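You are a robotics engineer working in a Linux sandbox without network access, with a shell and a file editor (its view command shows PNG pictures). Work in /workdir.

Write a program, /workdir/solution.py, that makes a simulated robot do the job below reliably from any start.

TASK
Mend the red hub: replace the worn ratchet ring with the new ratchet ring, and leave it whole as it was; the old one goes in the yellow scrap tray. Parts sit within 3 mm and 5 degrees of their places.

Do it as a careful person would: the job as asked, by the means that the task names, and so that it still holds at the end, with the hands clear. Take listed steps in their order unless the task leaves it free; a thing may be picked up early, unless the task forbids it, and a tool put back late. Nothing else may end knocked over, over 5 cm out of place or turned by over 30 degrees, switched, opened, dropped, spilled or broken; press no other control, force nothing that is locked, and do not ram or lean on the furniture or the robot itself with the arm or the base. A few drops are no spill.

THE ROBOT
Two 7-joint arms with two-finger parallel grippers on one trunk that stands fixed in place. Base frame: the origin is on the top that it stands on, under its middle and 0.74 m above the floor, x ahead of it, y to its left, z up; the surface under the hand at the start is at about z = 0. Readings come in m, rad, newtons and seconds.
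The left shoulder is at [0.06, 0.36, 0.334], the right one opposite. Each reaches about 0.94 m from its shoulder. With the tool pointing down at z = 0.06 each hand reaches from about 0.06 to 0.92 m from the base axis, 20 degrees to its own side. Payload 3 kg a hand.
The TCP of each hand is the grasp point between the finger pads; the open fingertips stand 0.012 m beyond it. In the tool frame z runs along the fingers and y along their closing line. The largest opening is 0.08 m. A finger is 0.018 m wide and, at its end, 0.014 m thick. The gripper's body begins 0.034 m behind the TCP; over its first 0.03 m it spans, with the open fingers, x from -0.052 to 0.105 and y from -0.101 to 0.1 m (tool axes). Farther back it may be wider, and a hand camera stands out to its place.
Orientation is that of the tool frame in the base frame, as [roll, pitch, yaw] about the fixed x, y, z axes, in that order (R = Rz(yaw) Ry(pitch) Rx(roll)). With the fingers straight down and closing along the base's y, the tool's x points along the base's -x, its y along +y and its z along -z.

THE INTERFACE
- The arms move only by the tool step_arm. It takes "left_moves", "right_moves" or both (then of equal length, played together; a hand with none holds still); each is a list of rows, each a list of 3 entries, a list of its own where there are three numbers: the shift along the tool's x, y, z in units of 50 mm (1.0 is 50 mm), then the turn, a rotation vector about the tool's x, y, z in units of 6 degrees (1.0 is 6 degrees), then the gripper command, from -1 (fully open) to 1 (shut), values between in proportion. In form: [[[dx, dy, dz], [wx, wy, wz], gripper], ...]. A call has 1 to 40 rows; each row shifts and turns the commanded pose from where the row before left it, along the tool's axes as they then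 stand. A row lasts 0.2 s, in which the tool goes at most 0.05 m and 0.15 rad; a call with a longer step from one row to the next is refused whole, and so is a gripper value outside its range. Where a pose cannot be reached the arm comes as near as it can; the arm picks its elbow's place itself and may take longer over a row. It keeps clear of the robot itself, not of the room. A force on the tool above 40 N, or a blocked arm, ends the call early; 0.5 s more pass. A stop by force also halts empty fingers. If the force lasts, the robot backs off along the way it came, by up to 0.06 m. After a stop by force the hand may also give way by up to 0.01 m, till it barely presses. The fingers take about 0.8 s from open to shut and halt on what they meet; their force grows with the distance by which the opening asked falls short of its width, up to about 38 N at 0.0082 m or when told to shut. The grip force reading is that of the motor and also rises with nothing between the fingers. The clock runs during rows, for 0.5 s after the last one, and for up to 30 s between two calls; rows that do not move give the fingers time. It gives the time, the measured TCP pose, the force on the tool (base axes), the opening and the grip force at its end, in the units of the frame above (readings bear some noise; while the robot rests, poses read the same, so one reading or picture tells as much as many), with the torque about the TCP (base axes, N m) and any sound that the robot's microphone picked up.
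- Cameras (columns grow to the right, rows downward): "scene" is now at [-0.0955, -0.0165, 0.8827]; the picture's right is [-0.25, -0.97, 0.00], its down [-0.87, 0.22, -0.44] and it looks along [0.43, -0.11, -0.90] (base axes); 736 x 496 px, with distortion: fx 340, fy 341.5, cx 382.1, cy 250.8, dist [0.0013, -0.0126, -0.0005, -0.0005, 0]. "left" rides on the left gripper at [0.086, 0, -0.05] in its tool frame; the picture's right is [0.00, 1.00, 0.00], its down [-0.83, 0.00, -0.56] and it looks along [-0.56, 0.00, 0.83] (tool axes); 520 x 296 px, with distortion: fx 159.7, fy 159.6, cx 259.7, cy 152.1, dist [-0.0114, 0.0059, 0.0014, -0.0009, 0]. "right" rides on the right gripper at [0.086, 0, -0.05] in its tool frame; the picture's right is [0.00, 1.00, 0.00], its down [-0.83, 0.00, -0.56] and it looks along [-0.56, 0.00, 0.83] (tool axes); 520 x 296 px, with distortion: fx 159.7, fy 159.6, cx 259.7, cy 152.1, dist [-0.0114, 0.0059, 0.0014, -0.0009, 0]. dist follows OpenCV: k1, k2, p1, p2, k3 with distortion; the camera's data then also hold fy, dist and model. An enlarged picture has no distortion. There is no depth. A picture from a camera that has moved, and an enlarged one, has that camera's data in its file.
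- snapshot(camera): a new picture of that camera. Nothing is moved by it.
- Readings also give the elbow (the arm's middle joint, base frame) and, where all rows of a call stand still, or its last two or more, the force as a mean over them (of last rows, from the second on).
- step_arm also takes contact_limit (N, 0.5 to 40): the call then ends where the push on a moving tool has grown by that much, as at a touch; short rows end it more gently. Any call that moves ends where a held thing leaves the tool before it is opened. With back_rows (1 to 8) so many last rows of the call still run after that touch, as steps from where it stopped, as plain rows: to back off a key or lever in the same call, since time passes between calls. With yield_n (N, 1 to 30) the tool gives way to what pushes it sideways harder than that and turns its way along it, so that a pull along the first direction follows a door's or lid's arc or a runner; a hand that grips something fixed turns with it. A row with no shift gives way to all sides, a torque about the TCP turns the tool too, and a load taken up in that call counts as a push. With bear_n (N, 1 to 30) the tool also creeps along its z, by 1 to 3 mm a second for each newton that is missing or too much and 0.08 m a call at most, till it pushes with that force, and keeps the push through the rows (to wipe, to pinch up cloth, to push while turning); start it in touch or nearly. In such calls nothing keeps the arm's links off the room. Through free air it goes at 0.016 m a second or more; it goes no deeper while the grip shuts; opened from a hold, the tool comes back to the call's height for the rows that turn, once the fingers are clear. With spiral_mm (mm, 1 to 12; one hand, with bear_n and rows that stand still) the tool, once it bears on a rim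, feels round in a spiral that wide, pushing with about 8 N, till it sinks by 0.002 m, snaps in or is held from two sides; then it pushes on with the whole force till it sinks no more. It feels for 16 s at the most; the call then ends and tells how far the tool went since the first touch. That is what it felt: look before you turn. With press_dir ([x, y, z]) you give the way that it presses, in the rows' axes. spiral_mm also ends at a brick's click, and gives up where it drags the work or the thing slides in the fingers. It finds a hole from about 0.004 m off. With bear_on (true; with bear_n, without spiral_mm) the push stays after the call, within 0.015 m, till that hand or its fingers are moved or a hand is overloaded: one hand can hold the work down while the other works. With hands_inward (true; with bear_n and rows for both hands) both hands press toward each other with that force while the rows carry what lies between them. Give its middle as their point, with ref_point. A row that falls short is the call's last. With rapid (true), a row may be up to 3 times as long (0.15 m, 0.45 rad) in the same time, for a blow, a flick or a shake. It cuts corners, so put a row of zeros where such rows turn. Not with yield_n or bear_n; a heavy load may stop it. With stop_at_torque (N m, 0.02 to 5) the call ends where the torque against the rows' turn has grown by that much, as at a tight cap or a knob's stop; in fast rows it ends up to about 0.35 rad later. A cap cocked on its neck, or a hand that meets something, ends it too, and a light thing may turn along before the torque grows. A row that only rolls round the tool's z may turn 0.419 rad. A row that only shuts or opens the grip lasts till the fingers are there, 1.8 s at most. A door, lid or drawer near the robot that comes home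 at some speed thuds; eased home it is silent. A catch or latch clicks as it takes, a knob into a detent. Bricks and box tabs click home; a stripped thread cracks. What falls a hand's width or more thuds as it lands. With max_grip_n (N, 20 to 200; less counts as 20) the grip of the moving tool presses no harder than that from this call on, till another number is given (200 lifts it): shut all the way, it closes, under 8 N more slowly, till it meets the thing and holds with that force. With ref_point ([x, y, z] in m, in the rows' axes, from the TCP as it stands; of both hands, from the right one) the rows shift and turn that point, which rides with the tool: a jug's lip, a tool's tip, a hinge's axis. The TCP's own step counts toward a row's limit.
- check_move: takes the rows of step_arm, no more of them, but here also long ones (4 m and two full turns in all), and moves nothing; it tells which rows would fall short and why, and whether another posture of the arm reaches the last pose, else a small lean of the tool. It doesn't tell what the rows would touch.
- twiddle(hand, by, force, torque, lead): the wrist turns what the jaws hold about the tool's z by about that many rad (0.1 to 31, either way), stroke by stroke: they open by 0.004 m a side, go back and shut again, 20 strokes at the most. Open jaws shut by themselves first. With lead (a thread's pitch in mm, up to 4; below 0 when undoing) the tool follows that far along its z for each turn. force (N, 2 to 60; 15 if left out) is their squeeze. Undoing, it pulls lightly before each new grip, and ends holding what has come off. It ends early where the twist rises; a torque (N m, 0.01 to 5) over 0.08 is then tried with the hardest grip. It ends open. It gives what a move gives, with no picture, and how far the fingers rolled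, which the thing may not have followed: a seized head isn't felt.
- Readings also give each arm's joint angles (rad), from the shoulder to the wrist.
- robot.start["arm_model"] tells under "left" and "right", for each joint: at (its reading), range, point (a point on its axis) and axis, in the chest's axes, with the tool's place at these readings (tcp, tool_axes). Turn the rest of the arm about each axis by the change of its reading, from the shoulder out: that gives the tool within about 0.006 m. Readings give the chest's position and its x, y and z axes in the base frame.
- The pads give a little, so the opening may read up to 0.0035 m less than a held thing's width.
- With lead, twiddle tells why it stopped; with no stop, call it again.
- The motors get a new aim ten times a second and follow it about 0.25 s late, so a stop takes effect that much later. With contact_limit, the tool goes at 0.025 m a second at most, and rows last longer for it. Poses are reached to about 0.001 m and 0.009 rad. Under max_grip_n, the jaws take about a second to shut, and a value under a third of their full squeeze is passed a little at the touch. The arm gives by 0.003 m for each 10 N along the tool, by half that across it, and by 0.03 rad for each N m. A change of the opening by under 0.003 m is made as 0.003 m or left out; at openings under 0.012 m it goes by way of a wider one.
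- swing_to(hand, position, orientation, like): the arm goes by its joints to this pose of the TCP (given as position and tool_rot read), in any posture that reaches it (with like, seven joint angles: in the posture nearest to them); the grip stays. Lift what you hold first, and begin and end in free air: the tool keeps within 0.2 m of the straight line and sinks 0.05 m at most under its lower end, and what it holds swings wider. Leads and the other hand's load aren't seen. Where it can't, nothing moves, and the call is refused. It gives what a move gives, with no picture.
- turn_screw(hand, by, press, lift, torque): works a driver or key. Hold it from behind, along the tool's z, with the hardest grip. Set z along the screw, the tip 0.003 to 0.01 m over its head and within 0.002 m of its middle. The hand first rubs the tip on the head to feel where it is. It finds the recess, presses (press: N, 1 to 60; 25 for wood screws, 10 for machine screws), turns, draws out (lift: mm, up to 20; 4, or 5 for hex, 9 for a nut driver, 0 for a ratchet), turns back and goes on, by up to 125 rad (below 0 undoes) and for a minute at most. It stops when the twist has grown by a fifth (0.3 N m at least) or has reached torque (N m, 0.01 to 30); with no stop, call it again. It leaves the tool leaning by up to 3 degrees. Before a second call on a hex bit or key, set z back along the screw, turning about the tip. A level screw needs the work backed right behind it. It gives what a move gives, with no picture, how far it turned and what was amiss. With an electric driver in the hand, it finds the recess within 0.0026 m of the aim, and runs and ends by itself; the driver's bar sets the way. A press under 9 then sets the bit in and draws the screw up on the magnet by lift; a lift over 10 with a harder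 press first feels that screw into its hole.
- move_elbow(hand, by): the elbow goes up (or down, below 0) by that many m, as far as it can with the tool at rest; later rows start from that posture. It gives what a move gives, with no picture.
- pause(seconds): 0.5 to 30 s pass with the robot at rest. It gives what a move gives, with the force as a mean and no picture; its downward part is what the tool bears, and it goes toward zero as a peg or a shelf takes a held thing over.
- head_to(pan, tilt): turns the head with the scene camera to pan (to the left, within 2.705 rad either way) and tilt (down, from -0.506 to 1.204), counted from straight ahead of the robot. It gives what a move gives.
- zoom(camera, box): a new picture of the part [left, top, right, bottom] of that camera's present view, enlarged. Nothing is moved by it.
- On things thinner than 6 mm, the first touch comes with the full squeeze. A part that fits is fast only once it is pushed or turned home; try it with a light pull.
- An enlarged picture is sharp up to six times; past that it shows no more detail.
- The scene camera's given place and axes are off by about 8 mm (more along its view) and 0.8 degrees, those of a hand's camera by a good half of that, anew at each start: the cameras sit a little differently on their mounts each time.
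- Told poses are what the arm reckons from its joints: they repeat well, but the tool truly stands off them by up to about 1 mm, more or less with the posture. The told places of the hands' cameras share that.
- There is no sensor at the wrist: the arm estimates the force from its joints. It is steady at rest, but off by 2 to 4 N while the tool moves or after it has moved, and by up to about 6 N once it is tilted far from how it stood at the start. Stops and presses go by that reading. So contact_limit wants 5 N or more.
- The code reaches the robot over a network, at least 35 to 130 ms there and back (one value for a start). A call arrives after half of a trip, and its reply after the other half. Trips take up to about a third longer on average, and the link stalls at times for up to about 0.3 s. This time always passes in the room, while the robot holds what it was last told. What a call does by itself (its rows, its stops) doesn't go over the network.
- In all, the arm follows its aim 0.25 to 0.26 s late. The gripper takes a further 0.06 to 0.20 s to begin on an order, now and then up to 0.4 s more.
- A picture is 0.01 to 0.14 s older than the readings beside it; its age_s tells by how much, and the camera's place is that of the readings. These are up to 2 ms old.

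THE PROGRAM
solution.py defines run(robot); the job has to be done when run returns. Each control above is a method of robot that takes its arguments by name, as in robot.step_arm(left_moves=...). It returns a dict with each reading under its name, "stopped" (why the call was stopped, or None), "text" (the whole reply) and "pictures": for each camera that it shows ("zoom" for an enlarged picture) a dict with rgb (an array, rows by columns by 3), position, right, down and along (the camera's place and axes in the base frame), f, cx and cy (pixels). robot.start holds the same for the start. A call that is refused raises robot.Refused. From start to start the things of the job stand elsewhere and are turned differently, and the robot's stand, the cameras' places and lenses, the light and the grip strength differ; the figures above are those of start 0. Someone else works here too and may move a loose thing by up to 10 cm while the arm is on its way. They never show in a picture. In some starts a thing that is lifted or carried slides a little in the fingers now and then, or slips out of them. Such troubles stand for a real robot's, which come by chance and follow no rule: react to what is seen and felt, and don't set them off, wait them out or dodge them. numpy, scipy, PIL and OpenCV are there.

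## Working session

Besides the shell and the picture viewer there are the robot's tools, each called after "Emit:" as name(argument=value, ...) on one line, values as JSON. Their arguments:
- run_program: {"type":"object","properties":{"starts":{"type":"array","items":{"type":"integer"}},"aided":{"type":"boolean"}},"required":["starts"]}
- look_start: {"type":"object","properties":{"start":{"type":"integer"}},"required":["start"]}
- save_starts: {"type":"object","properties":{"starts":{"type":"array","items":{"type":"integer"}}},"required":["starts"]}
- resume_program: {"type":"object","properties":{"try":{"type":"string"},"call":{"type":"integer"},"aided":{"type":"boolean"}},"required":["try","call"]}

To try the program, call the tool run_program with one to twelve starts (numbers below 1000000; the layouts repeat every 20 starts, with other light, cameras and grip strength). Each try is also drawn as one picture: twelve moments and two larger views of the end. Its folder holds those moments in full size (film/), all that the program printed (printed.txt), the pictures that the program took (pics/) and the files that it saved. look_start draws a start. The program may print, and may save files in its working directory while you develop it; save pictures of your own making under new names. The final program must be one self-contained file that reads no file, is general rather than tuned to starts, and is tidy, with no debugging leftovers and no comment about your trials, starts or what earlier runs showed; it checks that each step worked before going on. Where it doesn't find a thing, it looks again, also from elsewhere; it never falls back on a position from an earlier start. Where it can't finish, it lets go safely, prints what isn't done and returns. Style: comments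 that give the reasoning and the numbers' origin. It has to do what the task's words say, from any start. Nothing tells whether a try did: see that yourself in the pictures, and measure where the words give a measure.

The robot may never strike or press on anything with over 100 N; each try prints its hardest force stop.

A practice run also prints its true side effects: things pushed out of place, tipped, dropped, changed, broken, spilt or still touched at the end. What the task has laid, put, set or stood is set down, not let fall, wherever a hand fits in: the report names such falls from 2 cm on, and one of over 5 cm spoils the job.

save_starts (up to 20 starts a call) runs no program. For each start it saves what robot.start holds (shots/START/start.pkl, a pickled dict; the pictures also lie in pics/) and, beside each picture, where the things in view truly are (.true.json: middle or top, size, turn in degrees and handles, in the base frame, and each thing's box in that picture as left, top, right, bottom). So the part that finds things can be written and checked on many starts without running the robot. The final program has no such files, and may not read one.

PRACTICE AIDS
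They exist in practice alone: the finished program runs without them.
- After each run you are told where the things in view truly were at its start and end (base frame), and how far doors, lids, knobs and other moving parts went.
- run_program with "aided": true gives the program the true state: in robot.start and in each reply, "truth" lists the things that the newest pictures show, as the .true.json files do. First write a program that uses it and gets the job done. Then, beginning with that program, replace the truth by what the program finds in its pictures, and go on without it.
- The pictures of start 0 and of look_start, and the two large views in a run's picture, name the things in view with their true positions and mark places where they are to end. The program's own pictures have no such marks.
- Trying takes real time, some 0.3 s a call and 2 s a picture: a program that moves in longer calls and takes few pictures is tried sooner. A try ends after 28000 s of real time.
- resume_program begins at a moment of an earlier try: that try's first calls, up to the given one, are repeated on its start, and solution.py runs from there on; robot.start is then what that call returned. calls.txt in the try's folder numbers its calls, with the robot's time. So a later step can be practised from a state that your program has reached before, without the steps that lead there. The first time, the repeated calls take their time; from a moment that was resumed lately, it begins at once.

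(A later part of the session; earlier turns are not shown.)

```bash
cd /workdir && cat src/a_head.py src/b_geometry.py src/c_edges.py src/d_parts.py
```

```text
"""Mend the red hub: change its worn ratchet ring for the new one.

The service leaflet gives the order on the upright axle: ratchet ring, spring,
freehub body, end cap. Cap, body and spring are stood on the bench, the worn
ring is laid in the scrap tray, and the hub is built up again with the new ring.

Every place comes from this run's pictures. Each part is measured just before it
is gripped, in the fingers before it is set down, and again where it was left.
A part that is not where it should be is searched for, and stood up if need be.

Lengths are in metres and angles in radians, unless mm or degrees are named.
"""
import itertools

import cv2
import numpy as np
from numpy.linalg import inv, norm
from scipy.spatial.transform import Rotation

MM = 0.001
DEG = np.pi / 180


class Trouble(Exception):
    """A step did not work out. The job looks again and goes on from what it sees."""


class Stuck(Exception):
    """The job cannot go on."""


# ---------------------------------------------------------------- poses
# A pose is a 4 x 4 matrix that takes a thing's own coordinates to the base's.

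def frame(axes=np.eye(3), origin=(0, 0, 0)):
    pose = np.eye(4)
    pose[:3, :3], pose[:3, 3] = axes, origin
    return pose


def shift(x=0.0, y=0.0, z=0.0):
    return frame(origin=(x, y, z))


def turn(x=0.0, y=0.0, z=0.0):
    return frame(cv2.Rodrigues(np.array([x, y, z], float))[0])


def nudge(six):
    """The pose for three shifts and a rotation vector."""
    return shift(*six[:3]) @ turn(*six[3:])


def carry(pose, points):
    return np.asarray(points) @ pose[:3, :3].T + pose[:3, 3]


def rotvec(pose):
    return Rotation.from_matrix(pose[:3, :3]).as_rotvec()


def gap(a, b):
    """The distance and the angle between two poses."""
    return norm(a[:3, 3] - b[:3, 3]), norm(rotvec(inv(a) @ b))


def between(a, b, share):
    """The pose that lies this share of the straight way from a to b."""
    pose = a @ turn(*rotvec(inv(a) @ b) * share)
    pose[:3, 3] += (b[:3, 3] - a[:3, 3]) * share
    return pose


def hand_down(place, yaw=0.0, tilt=0.0):
    """Fingers down. At yaw 0 the camera is on the robot's side of the hand and
    looks ahead; a positive tilt lifts it so that it looks more steeply down."""
    return shift(*place) @ turn(z=yaw) @ turn(y=np.pi + tilt)


def lean(pose):
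    """The angle between a pose's z axis and the vertical."""
    return np.arccos(np.clip(pose[2, 2], -1, 1))


def grid(*axes):
    return np.stack(np.meshgrid(*axes, indexing="ij"), -1).reshape(-1, len(axes))


def span(half, step):
    """Even steps from -half to half, with 0 among them."""
    count = int(round(half / step))
    return np.arange(-count, count + 1) * step


def ring_of(radius, z, count=24):
    angle = np.linspace(0, 2 * np.pi, count, endpoint=False)
    return np.c_[radius * np.cos(angle), radius * np.sin(angle), np.full(count, z)]


# ---------------------------------------------------------------- seeing
# Things are measured by laying the edges of their shapes over a picture. The
# hub and all its parts are round, so one kind of shape serves for all of them.

class Shape:
    """A solid of revolution about z, given by its sections as (radius, z) in mm.
    Every corner of a section is a circular edge, and so is a change of colour."""

    CELL = 0.2 * MM

    def __init__(self, *sections):
        self.sections = [np.array(s, float) * MM for s in sections]
        corners = np.vstack(self.sections)
        self.radius = corners[:, 0].max()
        self.low, self.high = corners[:, 1].min(), corners[:, 1].max()
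        solid = np.zeros(self._cell(self.radius, self.high)[::-1] + 4, np.uint8)
        for section in self.sections:
            cv2.fillPoly(solid, [self._cell(*section.T).T.astype(np.int32)], 1)
        # Worn down by two cells, or every edge would be hidden by its own face.
        self.solid = cv2.erode(solid, np.ones((5, 5), np.uint8)) > 0

    def _cell(self, radius, z):
        return np.rint(np.array([radius, z - self.low + 3 * self.CELL]) / self.CELL).astype(int)

    def hides(self, points, eye):
        ray = eye - points
        ray /= norm(ray, axis=1, keepdims=True)
        steps = np.linspace(0.1, 1, 60) ** 2 * np.hypot(2 * self.radius, self.high - self.low)
        way = points[:, None] + steps[:, None] * ray[:, None]
        col, row = self._cell(np.hypot(way[..., 0], way[..., 1]), way[..., 2])
        rows, cols = self.solid.shape
        return self.solid[np.clip(row, 0, rows - 1), np.clip(col, 0, cols - 1)].any(1)

    def edges(self, eye, step=1.5 * MM):
        """Points and tangents of the circles and outlines that show from eye."""
        points, tangents = [], []
        for section in self.sections:
            for (r, z), (dr, dz) in zip(section, np.roll(section, -1, 0) - section):
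                angle = np.linspace(0, 2 * np.pi, int(2 * np.pi * r / step), endpoint=False)
                points.append(np.c_[r * np.cos(angle), r * np.sin(angle), z + 0 * angle])
                tangents.append(np.c_[-np.sin(angle), np.cos(angle), 0 * angle])
                if dz < 2 * step:
                    continue
                graze = (r + dr / dz * (eye[2] - z)) / np.hypot(*eye[:2])
                for side in (-1, 1) if abs(graze) < 1 else ():
                    angle = np.arctan2(eye[1], eye[0]) + side * np.arccos(graze)
                    way = np.array([dr * np.cos(angle), dr * np.sin(angle), dz])
                    share = np.arange(step / 2, dz, step)[:, None] / dz
                    points.append([r * np.cos(angle), r * np.sin(angle), z] + share * way)
                    tangents.append(way / norm(way) + 0 * share)
        points, tangents = np.vstack(points), np.vstack(tangents)
        seen = ~self.hides(points, eye)
        return points[seen], tangents[seen]

    def skin(self, eye):
        """Points in the middle of the faces that show from eye."""
        middles = np.vstack([(s + np.roll(s, 1, 0)) / 2 for s in self.sections])
        points = np.vstack([ring_of(*middle) for middle in middles])
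        return points[~self.hides(points, eye)]


class View:
    """An enlarged (so undistorted) picture with its camera's pose."""

    def __init__(self, picture, camera, tool=None):
        self.rgb, self.focal = picture["rgb"], picture["f"]
        self.middle = np.array([picture["cx"], picture["cy"]])
        self.size = np.array(self.rgb.shape[1::-1])
        self.camera, self.tool = camera, tool
        self.grey = None                # the bench's colour in this camera
        # The root evens out the contrast between dark and bright things.
        self.smooth = cv2.GaussianBlur(np.sqrt(self.rgb.astype(np.float32) / 255), (0, 0), 1.0)
        gx, gy = (cv2.Sobel(self.smooth, cv2.CV_32F, *d, scale=1 / 8) for d in ((1, 0), (0, 1)))
        # Edge direction as a doubled angle, so that light-dark equals dark-light.
        field = np.dstack([(gx * gx - gy * gy).mean(2), (2 * gx * gy).mean(2)])
        self.slope = np.sqrt((gx * gx + gy * gy).mean(2))
        self.grain = float(np.percentile(self.slope, 25))
        self.fields = {0: field / (self.slope[..., None] ** 2 + (4 * self.grain) ** 2)}

    def pixels(self, points):
        """Where points given in the camera's own frame show."""
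        return self.middle + self.focal * points[..., :2] / np.maximum(points[..., 2:], MM)

    def project(self, points):
        return self.pixels(carry(inv(self.camera), points))

    def on_level(self, pixels, z):
        """The points at height z that show at these pixels."""
        flat = (np.asarray(pixels, float) - self.middle) / self.focal
        ray = np.append(flat, np.ones_like(flat[..., :1]), -1) @ self.camera[:3, :3].T
        eye = self.camera[:3, 3]
        return eye + ray * (z - eye[2]) / np.minimum(ray[..., 2:], -1e-3)

    def holds(self, pixels, border=2):
        return ((pixels >= border) & (pixels < self.size - border)).all(-1)

    def trace(self, pose, points, tangents):
        """Pixels and unit normals of edges, their pose given in the camera's frame."""
        pixels = self.pixels(carry(pose, points))
        way = self.pixels(carry(pose, points + 0.1 * MM * tangents)) - pixels
        return pixels, way[:, ::-1] * [1, -1] / (norm(way, axis=1, keepdims=True) + 1e-9)

    def agreement(self, pose, points, tangents, moves=np.zeros((1, 3)), blur=0):
        """How well the picture's edges run along these (0 for chance, 1 at best),
        for each of the moves, which are shifts in the camera's frame."""
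        normals = self.trace(pose, points, tangents)[1]
        doubled = np.c_[normals[:, 0] ** 2 - normals[:, 1] ** 2, 2 * normals.prod(1)]
        if blur not in self.fields:
            self.fields[blur] = cv2.GaussianBlur(self.fields[0], (0, 0), blur)
        field = self.fields[blur]
        points = carry(pose, points).astype(np.float32)
        batches = np.array_split(moves.astype(np.float32), len(moves) // 5000 + 1)
        return np.concatenate([
            (sample(field, self.pixels(points + batch[:, None])) * doubled).sum(2).mean(1)
            for batch in batches])

    def offsets(self, pixels, normals, reach):
        """How far along its normal the nearest good edge lies from each pixel,
        and a weight from 0 to 1 for how clear that edge is."""
        steps = span(reach + 1, 0.5)
        line = sample(self.smooth, pixels[:, None] + steps[:, None] * normals[:, None])
        slope = np.sqrt(((line[:, 2:] - line[:, :-2]) ** 2).mean(2))
        left, mid, right = slope[:, :-2], slope[:, 1:-1], slope[:, 2:]
        clear = mid ** 2 / (mid ** 2 + (5 * self.grain) ** 2) * (mid >= left) * (mid > right)
        steps = steps[2:-2]
        best = (clear * mid ** 0.3 * np.exp(-(steps / reach) ** 2)).argmax(1)
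        a, b, c, weight = (v[np.arange(len(best)), best] for v in (left, mid, right, clear))
        peak = steps[best] + 0.25 * (c - a) / np.maximum(2 * b - a - c, 1e-6) * (weight > 0)
        return peak, weight * self.holds(pixels, reach + 1)


def sample(image, pixels):
    return cv2.remap(image, pixels.astype(np.float32), None, cv2.INTER_LINEAR)


def fit(model, start, spread, reaches=(6, 4, 3, 2, 2, 1.5), prior=None):
    """Refine the numbers of a model until its edges lie on those of the pictures.

    model(numbers) lists (view, pose in that camera's frame, points, tangents).
    Each number is drawn to its prior value, within about its spread."""
    numbers, spread = np.array(start, float), np.array(spread, float)
    prior = numbers.copy() if prior is None else prior
    for reach in reaches:
        edges = model(numbers)
        traced = [view.trace(*rest) for view, *rest in edges]
        found = [edge[0].offsets(*t, reach) for edge, t in zip(edges, traced)]
        pixels, normals, miss, weight = map(np.concatenate, (*zip(*traced), *zip(*found)))
        slopes = []
        for change in np.diag(spread) * 0.01:
            moved = [v.pixels(carry(pose, p)) for v, pose, p, _ in model(numbers + change)]
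            slopes.append(((np.vstack(moved) - pixels) * normals).sum(1) / 0.01)
        slopes, step = np.array(slopes), np.zeros(len(numbers))
        for _ in range(4):
            # Cauchy weights let stray edges go; 0.3 because neighbours err alike.
            trust = 0.3 * weight / (1 + ((miss - step @ slopes) / (0.4 * reach)) ** 2)
            step = np.linalg.solve(slopes * trust @ slopes.T + np.eye(len(step)),
                                   slopes @ (trust * miss) + (prior - numbers) / spread)
        numbers += step * spread
    return numbers


# ---------------------------------------------------------------- the things
# Sizes in mm, measured in close-ups. The hub's heights count from the bench,
# a part's from its own underside.

HUB = Shape([(0, 105), (29, 105), (29, 108), (21.2, 108), (21.2, 117), (20, 118),
             (15.2, 118), (15.2, 119), (9.5, 119), (9.5, 131.5), (7.5, 134.5),
             (7.5, 168), (6.1, 170), (0, 170)])
RING = Shape([(10.3, -0.3), (14.8, 0.5), (15, 8.6), (9.9, 8.8)])
SPRING = Shape([(11.8, -0.3), (12.6, 0.5), (12.6, 6.3), (11.3, 6.6)])
BODY = Shape([(16, 0), (19.9, -0.5), (19.9, 3.3), (16.8, 3.1), (17.5, 38.4), (15.6, 40.5),
              (13.4, 40), (9.2, 40), (7.8, 39.5), (7.8, 17), (16, 17)])
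CAP = Shape([(7.8, 0), (11.1, 0), (11.1, 11), (9.5, 12), (9.6, 16), (5.9, 16), (5.9, 10), (7.8, 10)])

AXLE_TOP = HUB.high
PLATE_TOP = 8 * MM                      # of the blue plate under the hub's clamp
TRAY_FLOOR, TRAY_RIM = 4 * MM, 30 * MM


class Part:
    """One loose part of the hub, and what is known of its whereabouts."""

    def __init__(self, name, shape, colour, width, height, wall, seat, hold, topples,
                 any_side=False):
        self.name, self.shape, self.colour = name, shape, colour
        self.width, self.height = width * MM, height * MM
        self.wall = np.array(wall) * MM     # between these heights it has that width
        self.seat = seat * MM           # height of its underside on the hub
        self.hold = hold * MM           # height of the TCP over its underside in a grip
        self.topples = topples * DEG    # leaning less than this, it falls back on its foot
        self.any_side = any_side        # either side may be up
        self.middle = shift(z=self.height / 2)
        self.pose = None                # None while nobody knows where it is
        self.where = "hub"              # "hub" (seated), "axle", "bench", "tray" or "hand"
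        self.in_hand = None             # its pose in the tool's frame
        self.tilt = None                # the hand's tilt that stands it up, if it had fallen
        self.searches = 0
        self.relayed = False            # it was left on the bench for the other arm

    def corners(self):
        """Points round its outer edges, in its own frame."""
        section = self.shape.sections[0]
        outer = section[section[:, 0] > 0.8 * self.shape.radius]
        outer[:, 1] = np.interp(outer[:, 1], [self.shape.low, self.shape.high], [0, self.height])
        return np.vstack([ring_of(radius + 0.4 * MM, z) for radius, z in outer])

    def rested(self, pose, level):
        """The same pose, raised or lowered till the part touches this level."""
        return shift(z=level - carry(pose, self.corners())[:, 2].min()) @ pose


def on_axle(part):
    return part.where in ("hub", "axle")


def make_parts():
    """The fingertips stand 12 mm beyond the TCP. The holds keep them 1.3 to 3 mm
    over whatever a part rests on, and above the body's wide foot. A part topples
    at atan(radius of its foot / height of its middle)."""
    return (Part("end cap", CAP, "silver", 22, 16, (0, 10), 160, 15, 52),
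            Part("freehub body", BODY, "black", 35, 40, (16, 34), 120, 24, 42),
            Part("spring", SPRING, "silver", 26, 7, (0, 7), 129, 13.3, 72, any_side=True),
            Part("worn ring", RING, "brown", 30, 9, (0, 9), 120, 14.5, 72, any_side=True),
            Part("new ring", RING, "gold", 30, 9, (0, 9), 120, 14.5, 72))


def coloured(view, colour):
    """1 where the picture has this colour, judged against the grey of the bench."""
    red, green, blue = np.moveaxis((view.smooth ** 2 + 0.01) / view.grey, 2, 0)
    warm, cool = red / green, blue / green
    glare = view.smooth[..., 0] > 0.98      # there a yellow metal comes out pale
    return {
        "red": warm > 2.0,
        "blue": blue > 1.35 * red,
        "gold": (cool < 0.62) & (warm > 0.95) & (warm < 1.6) & (green > 0.2) | glare & (cool < 0.85),
        "brown": (warm > 1.2) & (warm < 2.2) & (cool < 1.0) & (cool > 0.55) & (green < 0.6),
        "black": np.maximum(red, green) < 0.27,
        "silver": (abs(warm - 1) < 0.2) & (abs(cool - 1) < 0.25) & (green > 0.2),
    }[colour].astype(np.float32)


def edges_seen(shape, pose, view, hub, step=1.5 * MM):
    """The edges of a shape at this pose that the view shows, the hub hiding some."""
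    eye = view.camera[:3, 3]
    points, tangents = shape.edges(carry(inv(pose), eye), step)
    if hub is None or norm(pose[:2, 3] - hub[:2, 3]) > 0.03:
        return points, tangents
    seen = ~HUB.hides(carry(inv(hub) @ pose, points), carry(inv(hub), eye))
    return points[seen], tangents[seen]


def seek(shape, views, guesses, moves, spread, hub=None, costs=None, blur=0.5 * MM, tries=1):
    """Try each guess at a shape's pose with each of the moves, refine the best
    few, and return the best pose with its agreement. spread holds how far that may
    shift along x, y, z and tip; costs what is taken off for each guess and move."""
    found = []
    for number, guess in enumerate(guesses):
        score = -costs[number] if costs is not None else 0
        for view in views:
            pose = inv(view.camera) @ guess
            edges = edges_seen(shape, guess, view, hub, max(1.5 * MM, 2.5 * blur))
            pixels = round(blur * view.focal / max(pose[2, 3], 0.05), 0)
            score = score + view.agreement(pose, *edges, moves @ view.camera[:3, :3], pixels) / len(views)
        found.append((score.max(), shift(*moves[score.argmax()]) @ guess))
    found.sort(key=lambda pair: -pair[0])
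    return max((refined(shape, views, pose, spread, hub) for _, pose in found[:tries]),
               key=lambda pair: pair[1])


def refined(shape, views, pose, spread, hub):
    middle = shift(z=(shape.low + shape.high) / 2)
    edges = [edges_seen(shape, pose, view, hub) for view in views]

    def moved(numbers):
        return shift(*numbers[:3]) @ pose @ middle @ turn(*numbers[3:]) @ inv(middle)

    def model(numbers):
        return [(view, inv(view.camera) @ moved(numbers), *e) for view, e in zip(views, edges)]

    numbers = fit(model, np.zeros(5), [*spread, spread[3]], reaches=(4, 3, 2, 2))
    return moved(numbers), np.mean([view.agreement(*rest) for view, *rest in model(numbers)])


def shows(part, pose, agreement, views, hub=None, least=0.3):
    """Whether this really is the part: its edges agree and it has its colour. Half of
    a shiny part may mirror its surroundings, so a third of it in colour will do."""
    shares = []
    for view in views:
        eye = view.camera[:3, 3]
        skin = carry(pose, part.shape.skin(carry(inv(pose), eye)))
        if hub is not None:
            skin = skin[~HUB.hides(carry(inv(hub), skin), carry(inv(hub), eye))]
        if len(skin):
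            shares.append(sample(coloured(view, part.colour), view.project(skin)[None]).mean())
    dbg('   shows', part.name, agreement, np.mean(shares), pose[:3, 3], lean(pose) / DEG)  #D
    return agreement > least and len(shares) > 0 and np.mean(shares) > 0.3
```

```bash
cd /workdir && cat src/e_arm.py src/f_bench.py src/g_grips.py
```

```text
# ---------------------------------------------------------------- the arms

OPEN = 0.08         # the largest opening
TIPS = 12 * MM      # from the TCP to the fingertips
PALM = 34 * MM      # from the TCP back to the gripper's body
TOUCH = 6           # N; the force estimate wanders by up to 4 N while the tool moves


def box_points(xs, ys, zs, step=10):
    """Points on the faces of a box that is given in mm."""
    axes = [np.linspace(a, b, int(np.ceil((b - a) / step)) + 1) for a, b in (xs, ys, zs)]
    points = grid(*axes)
    return points[((points == points.min(0)) | (points == points.max(0))).any(1)] * MM


# The gripper in its tool frame: body, a stub, the camera on its bar, the last link.
HAND = np.vstack([box_points((-21, 21), (-102, 102), (-105, -34)),
                  box_points((-53, -21), (-16, 16), (-85, -46)),
                  box_points((21, 108), (-20, 20), (-90, -47)),
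                  box_points((-30, 30), (-97, 97), (-152, -105), 15),
                  box_points((-45, 45), (-45, 45), (-200, -105), 15)])
FINGER = np.vstack([box_points((-9, 9), (0, 14), (-6, 12), 5),
                    box_points((-10, 10), (6, 21), (-20, -8), 7),
                    box_points((-11, 11), (12, 27), (-34, -22), 7)])
# The lower half of a unit ball, for the round housings of wrist and forearm.
BALL = np.vstack([ring_of(np.sin(a), -np.cos(a), 20) for a in np.radians([20, 45, 68, 90])])


def finger_points(opening):
    finger = FINGER + [0, opening / 2, 0]
    return np.vstack([finger, finger * [1, -1, 1]])


def pad_edges(opening):
    """Three straight edges of each pad, as the hand's camera sees them (mm): its
    tip, its far back corner, and the line where black rubber meets grey finger."""
    points, tangents = [], []
    for a, b, count in (((9.26, 2, 9.44), (9.26, 9, 9.44), 12),
                        ((-9.26, 1.5, -5.06), (-9.26, 5, -5.06), 8),
                        ((9.26, 9.36, -3), (9.26, 9.36, 9), 16)):
        for side in ([1, 1, 1], [1, -1, 1]):
            line = (np.linspace(a, b, count) * MM + [0, opening / 2, 0]) * side
            points.append(line)
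            tangents.append([(line[-1] - line[0]) / norm(line[-1] - line[0])] * count)
    return np.vstack(points), np.vstack(tangents)


def camera_pose(picture):
    axes = np.transpose([picture[name] for name in ("right", "down", "along")])
    return frame(Rotation.from_matrix(axes).as_matrix(), picture["position"])


class Arm:
    """One arm with its gripper and its camera."""

    def __init__(self, robot, side, readings):
        self.robot, self.side, self.readings = robot, side, readings
        self.heard = ""
        self.grip = -1.0
        model = robot.start["arm_model"][side]
        chest = frame(np.transpose(readings["chest axes"]), readings["chest position"])
        self.rest, self.limits = np.array(model["at"]), np.array(model["range"])
        self.pivots = carry(chest, model["point"])
        self.axes = np.array(model["axis"]) @ chest[:3, :3].T
        self.axes /= norm(self.axes, axis=1, keepdims=True)
        tool_axes = Rotation.from_matrix(np.transpose(model["tool_axes"])).as_matrix()
        self.rest_tool = chest @ frame(tool_axes, model["tcp"])
        self.shoulder = self.pivots[0]
        # High over the bench there is room to turn the hand. Parked, the arm points
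        # out to its own side, clear of the other arm and of the cameras.
        self.home = np.array([0.33, self.shoulder[1] / 3, 0.42])
        outward = 1.5 * np.sign(self.shoulder[1])
        self.parked = shift(*self.shoulder[:2]) @ turn(z=outward) @ hand_down((0.42, 0, 0.48))

        picture = robot.start["pictures"][side]
        self.lens = picture["f"], np.array([picture["cx"], picture["cy"]])
        self.size = np.array(picture["rgb"].shape[1::-1], float)
        self.told_mount = self.mount = inv(self.tool) @ camera_pose(picture)
        self.pad_views = []
        self.grey = None

    def reading(self, name):
        return np.array(self.readings[f"{self.side}_{name}"])

    @property
    def tool(self):
        axes = Rotation.from_euler("xyz", self.reading("tool_rot")).as_matrix()
        return frame(axes, self.reading("position"))

    @property
    def opening(self):
        return float(self.reading("opening"))

    # The arm's own model. The postures are chosen here, so that it is known
    # beforehand where wrist and forearm will be.

    def forward(self, joints):
        """The tool's pose, and each joint's pivot and axis."""
        pose, pivots, axes = np.eye(4), [], []
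        for pivot, axis, angle in zip(self.pivots, self.axes, joints - self.rest):
            pivots.append(carry(pose, pivot))
            axes.append(pose[:3, :3] @ axis)
            pose = pose @ turn(*axis * angle)
            pose[:3, 3] = pivots[-1] - pose[:3, :3] @ pivot
        return pose @ self.rest_tool, np.array(pivots), np.array(axes)

    def solve(self, tool):
        """Joint angles for this pose with the elbow straight up (third joint at 0),
        or None if there are none well inside the limits."""
        joints = np.array([0, 0, 0, 2.0, 0, np.pi - 2.0, 0])       # bent, fingers down
        ahead = tool[:3, 3] - 0.2 * tool[:3, 2] - self.shoulder    # about the wrist
        joints[0] = np.arctan2(ahead[1], ahead[0]) * self.axes[0, 2]
        pose, _, axes = self.forward(joints)
        twist = np.arctan2(pose[:3, 1] @ tool[:3, 0], pose[:3, 0] @ tool[:3, 0])
        joints[6] = twist * np.sign(axes[6] @ pose[:3, 2])
        free = [0, 1, 3, 4, 5, 6]
        for _ in range(25):
            pose, pivots, axes = self.forward(joints)
            error = np.r_[tool[:3, 3] - pose[:3, 3], 0.3 * pose[:3, :3] @ rotvec(inv(pose) @ tool)]
            if norm(error) < MM:
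                middle = self.limits[6].mean()
                joints[6] = (joints[6] - middle + np.pi) % (2 * np.pi) - np.pi + middle
                # Nearly stretched (fourth joint under 0.85) the arm cannot follow a line.
                inside = (abs(joints - self.limits.mean(1)) < np.ptp(self.limits, axis=1) / 2 - 0.1)
                return joints if inside.all() and joints[3] > 0.85 else None
            slopes = np.c_[np.cross(axes, pose[:3, 3] - pivots), 0.3 * axes][free]
            step = np.linalg.solve(slopes @ slopes.T + 1e-4 * np.eye(6), slopes @ error)
            joints[free] += step * min(1, 0.5 / abs(step).max())
        return None

    def link_points(self, joints):
        """The undersides of wrist and forearm, which are 60 mm in radius."""
        tool, pivots, _ = self.forward(joints)
        elbow, wrist, last = pivots[3], pivots[5], carry(tool, [0, 0, -0.207])
        centres = [wrist + (elbow - wrist) * s for s in (0, 0.15, 0.3, 0.5)] + [(wrist + last) / 2]
        return np.vstack([centre + 0.06 * BALL for centre in centres])

    # Moving.

    def took(self, reply):
        self.readings.update(reply)
        self.heard += "".join(x for x in reply["text"].split("\n") if x.startswith("heard"))
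        stopped = reply["stopped"] or ""
        if "left the tool" in stopped:
            raise Trouble("the part slipped out of the fingers")
        return stopped

    def step(self, rows, **options):
        for first in range(0, len(rows), 40):
            moves = {f"{self.side}_moves": rows[first:first + 40]}
            stopped = self.took(self.robot.step_arm(**moves, **options))
            if stopped:
                return stopped
        return ""

    def rows(self, goal, pace):
        """The rows for the straight way to goal, at most pace (m) and 0.1 rad each."""
        start = self.tool
        distance, angle = gap(start, goal)
        count = max(1, int(np.ceil(max(distance / pace, angle / 0.1))))
        poses = [between(start, goal, k / count) for k in range(count + 1)]
        steps = [inv(a) @ b for a, b in zip(poses, poses[1:])]
        return [[(s[:3, 3] / 0.05).tolist(), (rotvec(s) / (6 * DEG)).tolist(), self.grip]
                for s in steps]

    def can_go(self, goal):
        moves = {f"{self.side}_moves": self.rows(goal, 0.02)[:40]}
        return "would fall short: row" not in self.robot.check_move(**moves)["text"]

    def rise(self, height, pace=5 * MM, **options):
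        """Straight up (or down) by this much; returns why it stopped early, if it did."""
        return self.step(self.rows(shift(z=height) @ self.tool, pace), **options)

    def lower(self, goal):
        """Over goal, then down to it or to a touch; returns the way that is left.

        Friction leaves the arm up to 1 mm off its aim, and about equally far while it
        keeps going one way. So it is aimed anew twice on the way down. At 10 mm a
        second it stops within 3 mm, or some 10 N, of even a rigid touch."""
        over = shift(z=self.tool[2, 3] - goal[2, 3]) @ goal
        if gap(self.tool, over)[0] > MM:
            self.step(self.rows(over, 3 * MM))
        for short in (12 * MM, 4 * MM, 0):
            if self.tool[2, 3] - goal[2, 3] > 1.5 * short:
                if self.step(self.rows(shift(z=short) @ goal, 2 * MM), contact_limit=TOUCH):
                    break
        return self.tool[2, 3] - goal[2, 3]

    def swing(self, joints):
        tool = self.forward(joints)[0]
        angles = Rotation.from_matrix(tool[:3, :3]).as_euler("xyz")
        try:
            reply = self.robot.swing_to(hand=self.side, position=tool[:3, 3].tolist(),
                                        orientation=angles.tolist(), like=joints.tolist())
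        except self.robot.Refused:
            return False
        return not self.took(reply) and gap(self.tool, tool)[0] < 10 * MM

    def open_to(self, opening):
        self.grip = float(np.clip(1 - 2 * opening / OPEN, -1, 1))
        self.step([[[0, 0, 0], [0, 0, 0], self.grip]])

    # Looking.

    def zoom(self, middle, times):
        """The part of the camera's view round this pixel, so many times enlarged."""
        size = self.size / np.clip(times, 1, 6)
        corner = np.clip(middle - size / 2, 0, self.size - size)
        reply = self.robot.zoom(camera=self.side, box=np.r_[corner, corner + size].tolist())
        view = View(reply["pictures"]["zoom"], self.tool @ self.mount, self.tool)
        view.grey = self.grey
        return view

    def look_at(self, points, margin):
        """A picture that holds these points, and this much room round them."""
        local = carry(inv(self.tool @ self.mount), points)
        focal, middle = self.lens
        pixels = middle + focal * local[:, :2] / np.maximum(local[:, 2:], 0.03)
        size = np.ptp(pixels, axis=0) + 2 * margin * focal / max(local[:, 2].mean(), 0.03)
        return self.zoom((pixels.min(0) + pixels.max(0)) / 2, (self.size / size).min())

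    def tiles(self):
        """Four pictures that cover the part of the view that the fingers leave free."""
        return [self.zoom(self.size * at, 2.6) for at in itertools.product((0.32, 0.68), (0.19, 0.55))]

    def pad_model(self, mount):
        return [(view, inv(mount), *edges) for view, edges in self.pad_views]

    def find_mount(self):
        """Find where the camera truly sits, from its view of the pads at two
        openings. It is told only to some 5 mm across its view and 15 mm along it."""
        self.pad_views = []
        for opening in (0.03, OPEN):
            self.open_to(opening)
            edges = pad_edges(self.opening)
            self.pad_views.append((self.look_at(carry(self.tool, edges[0]), 20 * MM), edges))
        moves = grid(span(14 * MM, 0.7 * MM), span(14 * MM, 0.7 * MM), span(27 * MM, 1.5 * MM))
        score = sum(view.agreement(*rest, moves, blur=1.5)
                    for view, *rest in self.pad_model(self.told_mount))
        six = fit(lambda x: self.pad_model(self.told_mount @ nudge(x)),
                  np.r_[-moves[score.argmax()], 0, 0, 0], MOUNT_SPREAD, prior=np.zeros(6))
        self.mount = self.told_mount @ nudge(six)
        return min(view.agreement(*rest)[0] for view, *rest in self.pad_model(self.mount)) > 0.7


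MOUNT_SPREAD = [4 * MM, 4 * MM, 8 * MM, 0.4 * DEG, 0.4 * DEG, 0.4 * DEG]


# ---------------------------------------------------------------- the bench
# The cameras give no depth, but wherever a picture shows bare bench, the whole
# line of sight to it is free. Pictures from several sides thus carve out a map
# of the greatest height that anything can have at each place.

CELL = 4 * MM
CORNER = np.array([-0.1, -0.8])
CELLS = (225, 400)
LEVELS = np.array([2, 6, 10, 15, 21, 27, 33, 40, 50, 65, 80, 100, 120, 140, 160,
                   180, 200, 230, 260, 290, 330]) * MM
PLACES = (CORNER + grid(*map(np.arange, CELLS)) * CELL).reshape(*CELLS, 2)


def cell_of(points):
    cells = np.rint((np.asarray(points)[..., :2] - CORNER) / CELL).astype(int)
    return tuple(np.moveaxis(np.clip(cells, 0, np.array(CELLS) - 1), -1, 0))


def away_from(place):
    return norm(PLACES - place[:2], axis=2)


def disc(radius):
    return cv2.getStructuringElement(cv2.MORPH_ELLIPSE, (2 * int(round(radius)) + 1,) * 2)


def laid_out(view, image, z):
    """An image of this view, laid onto the map's cells at the height z."""
    lens = np.array([[view.focal, 0, view.middle[0]], [0, view.focal, view.middle[1]], [0, 0, 1]])
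    cells = [[0, CELL, CORNER[0]], [CELL, 0, CORNER[1]], [0, 0, z], [0, 0, 1]]
    return cv2.warpPerspective(image.astype(np.float32), lens @ inv(view.camera)[:3] @ cells,
                               CELLS[::-1], flags=cv2.INTER_LINEAR | cv2.WARP_INVERSE_MAP)


def mean_of(views, images, z):
    """The mean of the images over those views that show each cell."""
    count = sum(laid_out(view, np.ones(view.rgb.shape[:2]), z) for view in views)
    return sum(laid_out(*pair, z) for pair in zip(views, images)) / np.maximum(count, 1)


def peaks(image, apart, least):
    """The places of a map's highest values, best first and this far apart."""
    image = image.copy()
    while image.max() > least:
        place = PLACES[np.unravel_index(image.argmax(), CELLS)]
        image[away_from(place) < apart] = 0
        yield place


def plain(view, lenience=1):
    """Where a picture has no edges. Shadows are soft and do not count."""
    slope = cv2.GaussianBlur(view.slope, (0, 0), 1.0)
    return slope < lenience * (2.2 * view.grain + 0.003)


def bench_grey(views):
    """The commonest colour of plain surfaces in views from above is the bench's."""
    colours = np.vstack([view.smooth[plain(view)] ** 2 + 0.01 for view in views])
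    counts, bins = np.histogram(colours[:, 1], np.arange(0.1, 1, 0.04))
    return np.median(colours[abs(colours[:, 1] - bins[counts.argmax()] - 0.02) < 0.04], axis=0)


def bare(view, known=None):
    """Where a picture shows the bench itself: large plain patches of its grey, or
    (given the cells known to be bare) plain patches that mostly lie on those."""
    tint = (view.smooth ** 2 + 0.01) / view.grey
    light = tint.mean(2)
    grey = (abs(tint / light[..., None] - 1).max(2) < 0.1) & (light > 0.15) & (light < 1.3)
    # Opened, so that no patch leaks into a grey thing through a gap in its outline.
    patches = cv2.morphologyEx((plain(view) & grey).astype(np.uint8), cv2.MORPH_OPEN, disc(2))
    count, labels, stats, _ = cv2.connectedComponentsWithStats(patches, connectivity=4)
    good = np.zeros(count, bool)
    for label in np.flatnonzero(stats[1:, cv2.CC_STAT_AREA] > 0.015 * labels.size) + 1:
        inside = labels == label
        if known is None:
            good[label] = 0.7 < np.median(light[inside]) < 1.15
        else:
            good[label] = known[cell_of(view.on_level(np.argwhere(inside)[::20, ::-1], 0))].mean() > 0.6
    return good[labels]


class Tray:
    """The yellow tray: the pose of its middle on the bench, and its half sides."""

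    def __init__(self, pose, half):
        self.pose, self.half = pose, half

    @classmethod
    def find(cls, views):
        """The largest yellow patch, if it fills a rectangle large enough for the job."""
        yellow = mean_of(views, [coloured(view, "gold") for view in views], TRAY_RIM) > 0.55
        yellow = cv2.morphologyEx(yellow.astype(np.uint8), cv2.MORPH_OPEN, disc(5))
        outlines = cv2.findContours(yellow, cv2.RETR_EXTERNAL, cv2.CHAIN_APPROX_NONE)[0]
        if not outlines:
            return None
        outline = max(outlines, key=cv2.contourArea)
        middle, sides, angle = cv2.minAreaRect(outline[:, 0, ::-1].astype(np.float32))
        if min(sides) * CELL < 0.06 or cv2.contourArea(outline) < 0.7 * np.prod(sides):
            return None
        return cls(shift(*(CORNER + np.array(middle) * CELL)) @ turn(z=angle * DEG),
                   (np.array(sides) + 1) * CELL / 2)

    def depth(self, places):
        """How far inside the rim's outer edge these places lie."""
        local = (np.asarray(places)[..., :2] - self.pose[:2, 3]) @ self.pose[:2, :2]
        return (self.half - abs(local)).min(-1)


class Bench:
    def __init__(self, bases):
        self.free = np.zeros((len(LEVELS), *CELLS), bool)
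        self.bases = bases      # of the arms, whose shaded white can pass for the bench
        self.hub = None         # pose of the hub's axis on the bench
        self.tray = None

    def carve(self, view, mask, above=0.0, cells=True):
        """The lines of sight through this mask are free down to the height above."""
        for free, z in zip(self.free, LEVELS):
            if above <= z < view.camera[2, 3] - 0.03:
                free |= (laid_out(view, mask, z) > 0.9) & cells

    def survey(self, views):
        """Start the map afresh. The plate and the tray are of known height, so
        their colours tell of free space too (near them: leaflets have colours also)."""
        self.free[:] = False
        self.tray = Tray.find(views)
        for view in views:
            self.carve(view, bare(view))
            self.carve(view, coloured(view, "blue"), PLATE_TOP, away_from(self.hub[:3, 3]) < 0.1)
            if self.tray:
                self.carve(view, coloured(view, "gold"), TRAY_RIM, self.tray.depth(PLACES) > -0.03)

    def refine(self, view):
        """A close-up trims the outlines that the survey left too wide."""
        if view.camera[2, 2] < -np.cos(45 * DEG):
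            self.carve(view, bare(view, self.free[0]))

    def forget(self, place, radius):
        """What stood here is a part, and parts are kept track of one by one."""
        self.free[:, away_from(place) < radius] = True

    def heights(self, parts=()):
        """The greatest height that anything may have in each cell."""
        # Things stand on the bench: what floats over two free levels is only unseen.
        clear = self.free[:-1] & self.free[1:]
        heights = np.where(clear.any(0), np.r_[0, LEVELS[1:]][clear.argmax(0)], LEVELS[-1])
        for base in self.bases:
            heights[away_from(base) < 0.09] = LEVELS[-1]
        if self.tray:
            depth = self.tray.depth(PLACES)
            heights[depth > 0] = TRAY_RIM
            heights[depth > 8 * MM] = TRAY_FLOOR
        if self.hub is not None:
            # Over its flange the hub's own shape is known better than the carving shows it.
            out = away_from(self.hub[:3, 3])
            top = np.select([out < 12 * MM, out < 22 * MM], [0.177, 0.161], 0.12)
            heights = np.where(out < 0.032, top, heights)
            heights = np.where((out >= 0.032) & (out < 0.06), np.minimum(heights, 0.12), heights)
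        for part in parts:
            corners = carry(part.pose, part.corners())
            outline = cv2.convexHull(np.transpose(cell_of(corners))[:, ::-1].astype(np.int32))
            covered = cv2.fillConvexPoly(np.zeros(CELLS, np.uint8), outline, 1) > 0
            heights[covered] = np.maximum(heights[covered], corners[:, 2].max())
        return heights.astype(np.float32)


class Room:
    """Tells whether the arm fits in. The fingers are placed to the millimetre and
    move slowly near things, so they get a smaller margin than hand and wrist."""

    def __init__(self, heights, finger_margin, margin):
        self.for_fingers = cv2.dilate(heights, disc(finger_margin / CELL)) - 0.5 * MM
        self.for_hand = cv2.dilate(heights, disc(margin / CELL)) + margin / 2

    def overlap(self, fingers=np.zeros((0, 3)), hand=np.zeros((0, 3))):
        """How deep each of these points lies in things; 0 for those that are clear."""
        return np.r_[self.for_fingers[cell_of(fingers)] - fingers[:, 2],
                     self.for_hand[cell_of(hand)] - hand[:, 2]].clip(0)


def hub_likeness(views):
    """For each cell, how like the hub's axis it looks: a red flange that ends where
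    it should, high over a blue plate. Flat drawings of it fail by their parallax."""
    def share(colour, radius, z):
        kernel = disc(radius / CELL) - np.pad(disc(radius / CELL - 1), 1)
        seen = mean_of(views, [coloured(view, colour) for view in views], z)
        return cv2.filter2D(seen, -1, kernel / kernel.sum())
    flange = share("red", 24 * MM, 0.108) - share("red", 40 * MM, 0.108)
    return np.sqrt(flange.clip(0) * share("blue", 40 * MM, PLATE_TOP).clip(0))


# ---------------------------------------------------------------- grips

SPINS = np.array(sorted(range(-165, 181, 15), key=abs)) * DEG      # the least turn first
SLACK = 12 * MM         # the fingers open this much wider than a part
STANDING = 30 * DEG     # a part that leans less is gripped along its axis


def end_grips(part, pose):
    """Tool poses that take a standing part from above."""
    return [pose @ hand_down((0, 0, part.hold), spin) for spin in SPINS]


def proper_grips(part):
    """Grips that let the part be stood up. Each is a tool pose and the hand's tilt
    for setting it down; None for a part that stands already."""
    if on_axle(part) or lean(part.pose) < STANDING:
        return [(tool, None) for tool in end_grips(part, part.pose)]
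    return turning_grips(part)


def turning_grips(part):
    """Grips that take a fallen part across its axis, so that tilting the hand
    stands it up. Near the bench the hand can tilt from about -30 to 55 degrees,
    so a part that is upside down is first laid on its side. Best first."""
    axis, fallen = part.pose[:3, 2], lean(part.pose)
    goal = 90 * DEG if fallen > 130 * DEG else 0.0
    # On its side a narrow ring stays up only if it is put down nearly square.
    allowed = 12 * DEG if goal else part.topples - 12 * DEG
    bearings = SPINS[::2] if fallen > 172 * DEG else [np.arctan2(axis[1], axis[0])]
    middle = (part.pose @ part.middle)[:3, 3]
    grips = []
    for bearing, way, tilt in itertools.product(bearings, (1, -1), np.arange(-33, 58, 3) * DEG):
        if way * tilt < -20 * DEG:
            continue
        tool = hand_down(middle, bearing + (way < 0) * np.pi, tilt)
        for short in np.arange(0, allowed, 3 * DEG):
            last = tilt - way * (fallen - goal - short)
            grip = place_pads(part, tool, last) if -36 * DEG < last < 64 * DEG else None
            if grip is not None:
                grips.append((short + 0.1 * max(abs(tilt), abs(last)), grip, last))
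                break
    return [grip[1:] for grip in sorted(grips, key=lambda grip: grip[0])]


def carrying_grips(part):
    """Grips from all sides that only move a part, as it lies, out of a cramped place."""
    middle = (part.pose @ part.middle)[:3, 3]
    grips = []
    for tilt, yaw in itertools.product(np.radians([0, 20, -15, 35, -30, 50]), SPINS):
        tool = place_pads(part, hand_down(middle, yaw, tilt), tilt)
        if tool is not None:
            grips.append((tool, tilt))
    return sorted(grips, key=lambda grip: round(abs(grip[0][:3, 1] @ part.pose[:3, 2]) * 4))


def breadth(part, pose):
    """Of the part at this pose in the tool's frame, along the fingers' closing line."""
    across = abs(pose[1, 2])
    return part.width * np.sqrt(1 - min(across, 1) ** 2) + part.height * across


def place_pads(part, tool, last):
    """Slide this grip till the pads hold most of the part, while fingers and hand
    stay off the bench both now and at the last tilt. None if they can't."""
    in_hand, corners = inv(tool) @ part.pose, part.corners()
    slides = grid(span(16 * MM, MM), [0], span(20 * MM, MM))
    fits = np.ones(len(slides), bool)
    for up in (tool[2, :3], hand_down((0, 0, 0), 0, last)[2, :3]):
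        ground = (carry(in_hand, corners) @ up).min()
        lowest = min((FINGER @ up).min() - 1 * MM, (HAND @ up).min() - 4.5 * MM)
        fits &= slides @ up + lowest > ground
    # The pads, less their rounded rim, on the part's axis where it is as wide as its grip.
    wall = carry(in_hand, np.linspace(*part.wall, 30)[:, None] * [0, 0, 1]) - slides[:, None]
    held = ((abs(wall[..., 0]) < 8 * MM) & (abs(wall[..., 2] - 3 * MM) < 8 * MM)).mean(1)
    held = held * np.ptp(part.wall) * fits - 0.05 * norm(wall.mean(1) - [0, 0, 3 * MM], axis=1)
    return tool @ shift(*slides[held.argmax()]) if held.max() > 4 * MM else None


def resting_poses(part, place):
    """Ways in which a part may lie at this place: standing, fallen, or propped up."""
    poses = []
    for tipped, count in ((0, 1), (180, 1), (90, 24), (20, 8), (160, 8),
                          (45, 12), (135, 12), (70, 12), (110, 12)):
        if part.shape in (RING, SPRING) and tipped > 90:       # their outlines are the same both ways
            continue
        for bearing in np.linspace(0, 2 * np.pi, count, endpoint=False):
            pose = shift(*place) @ turn(z=bearing) @ turn(y=tipped * DEG) @ inv(part.middle)
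            poses.append(part.rested(pose, 0))
    return poses


def levelled(pose):
    """The same pose with its z axis straight up."""
    return shift(*pose[:3, 3]) @ turn(z=np.arctan2(pose[1, 0], pose[0, 0]))
```

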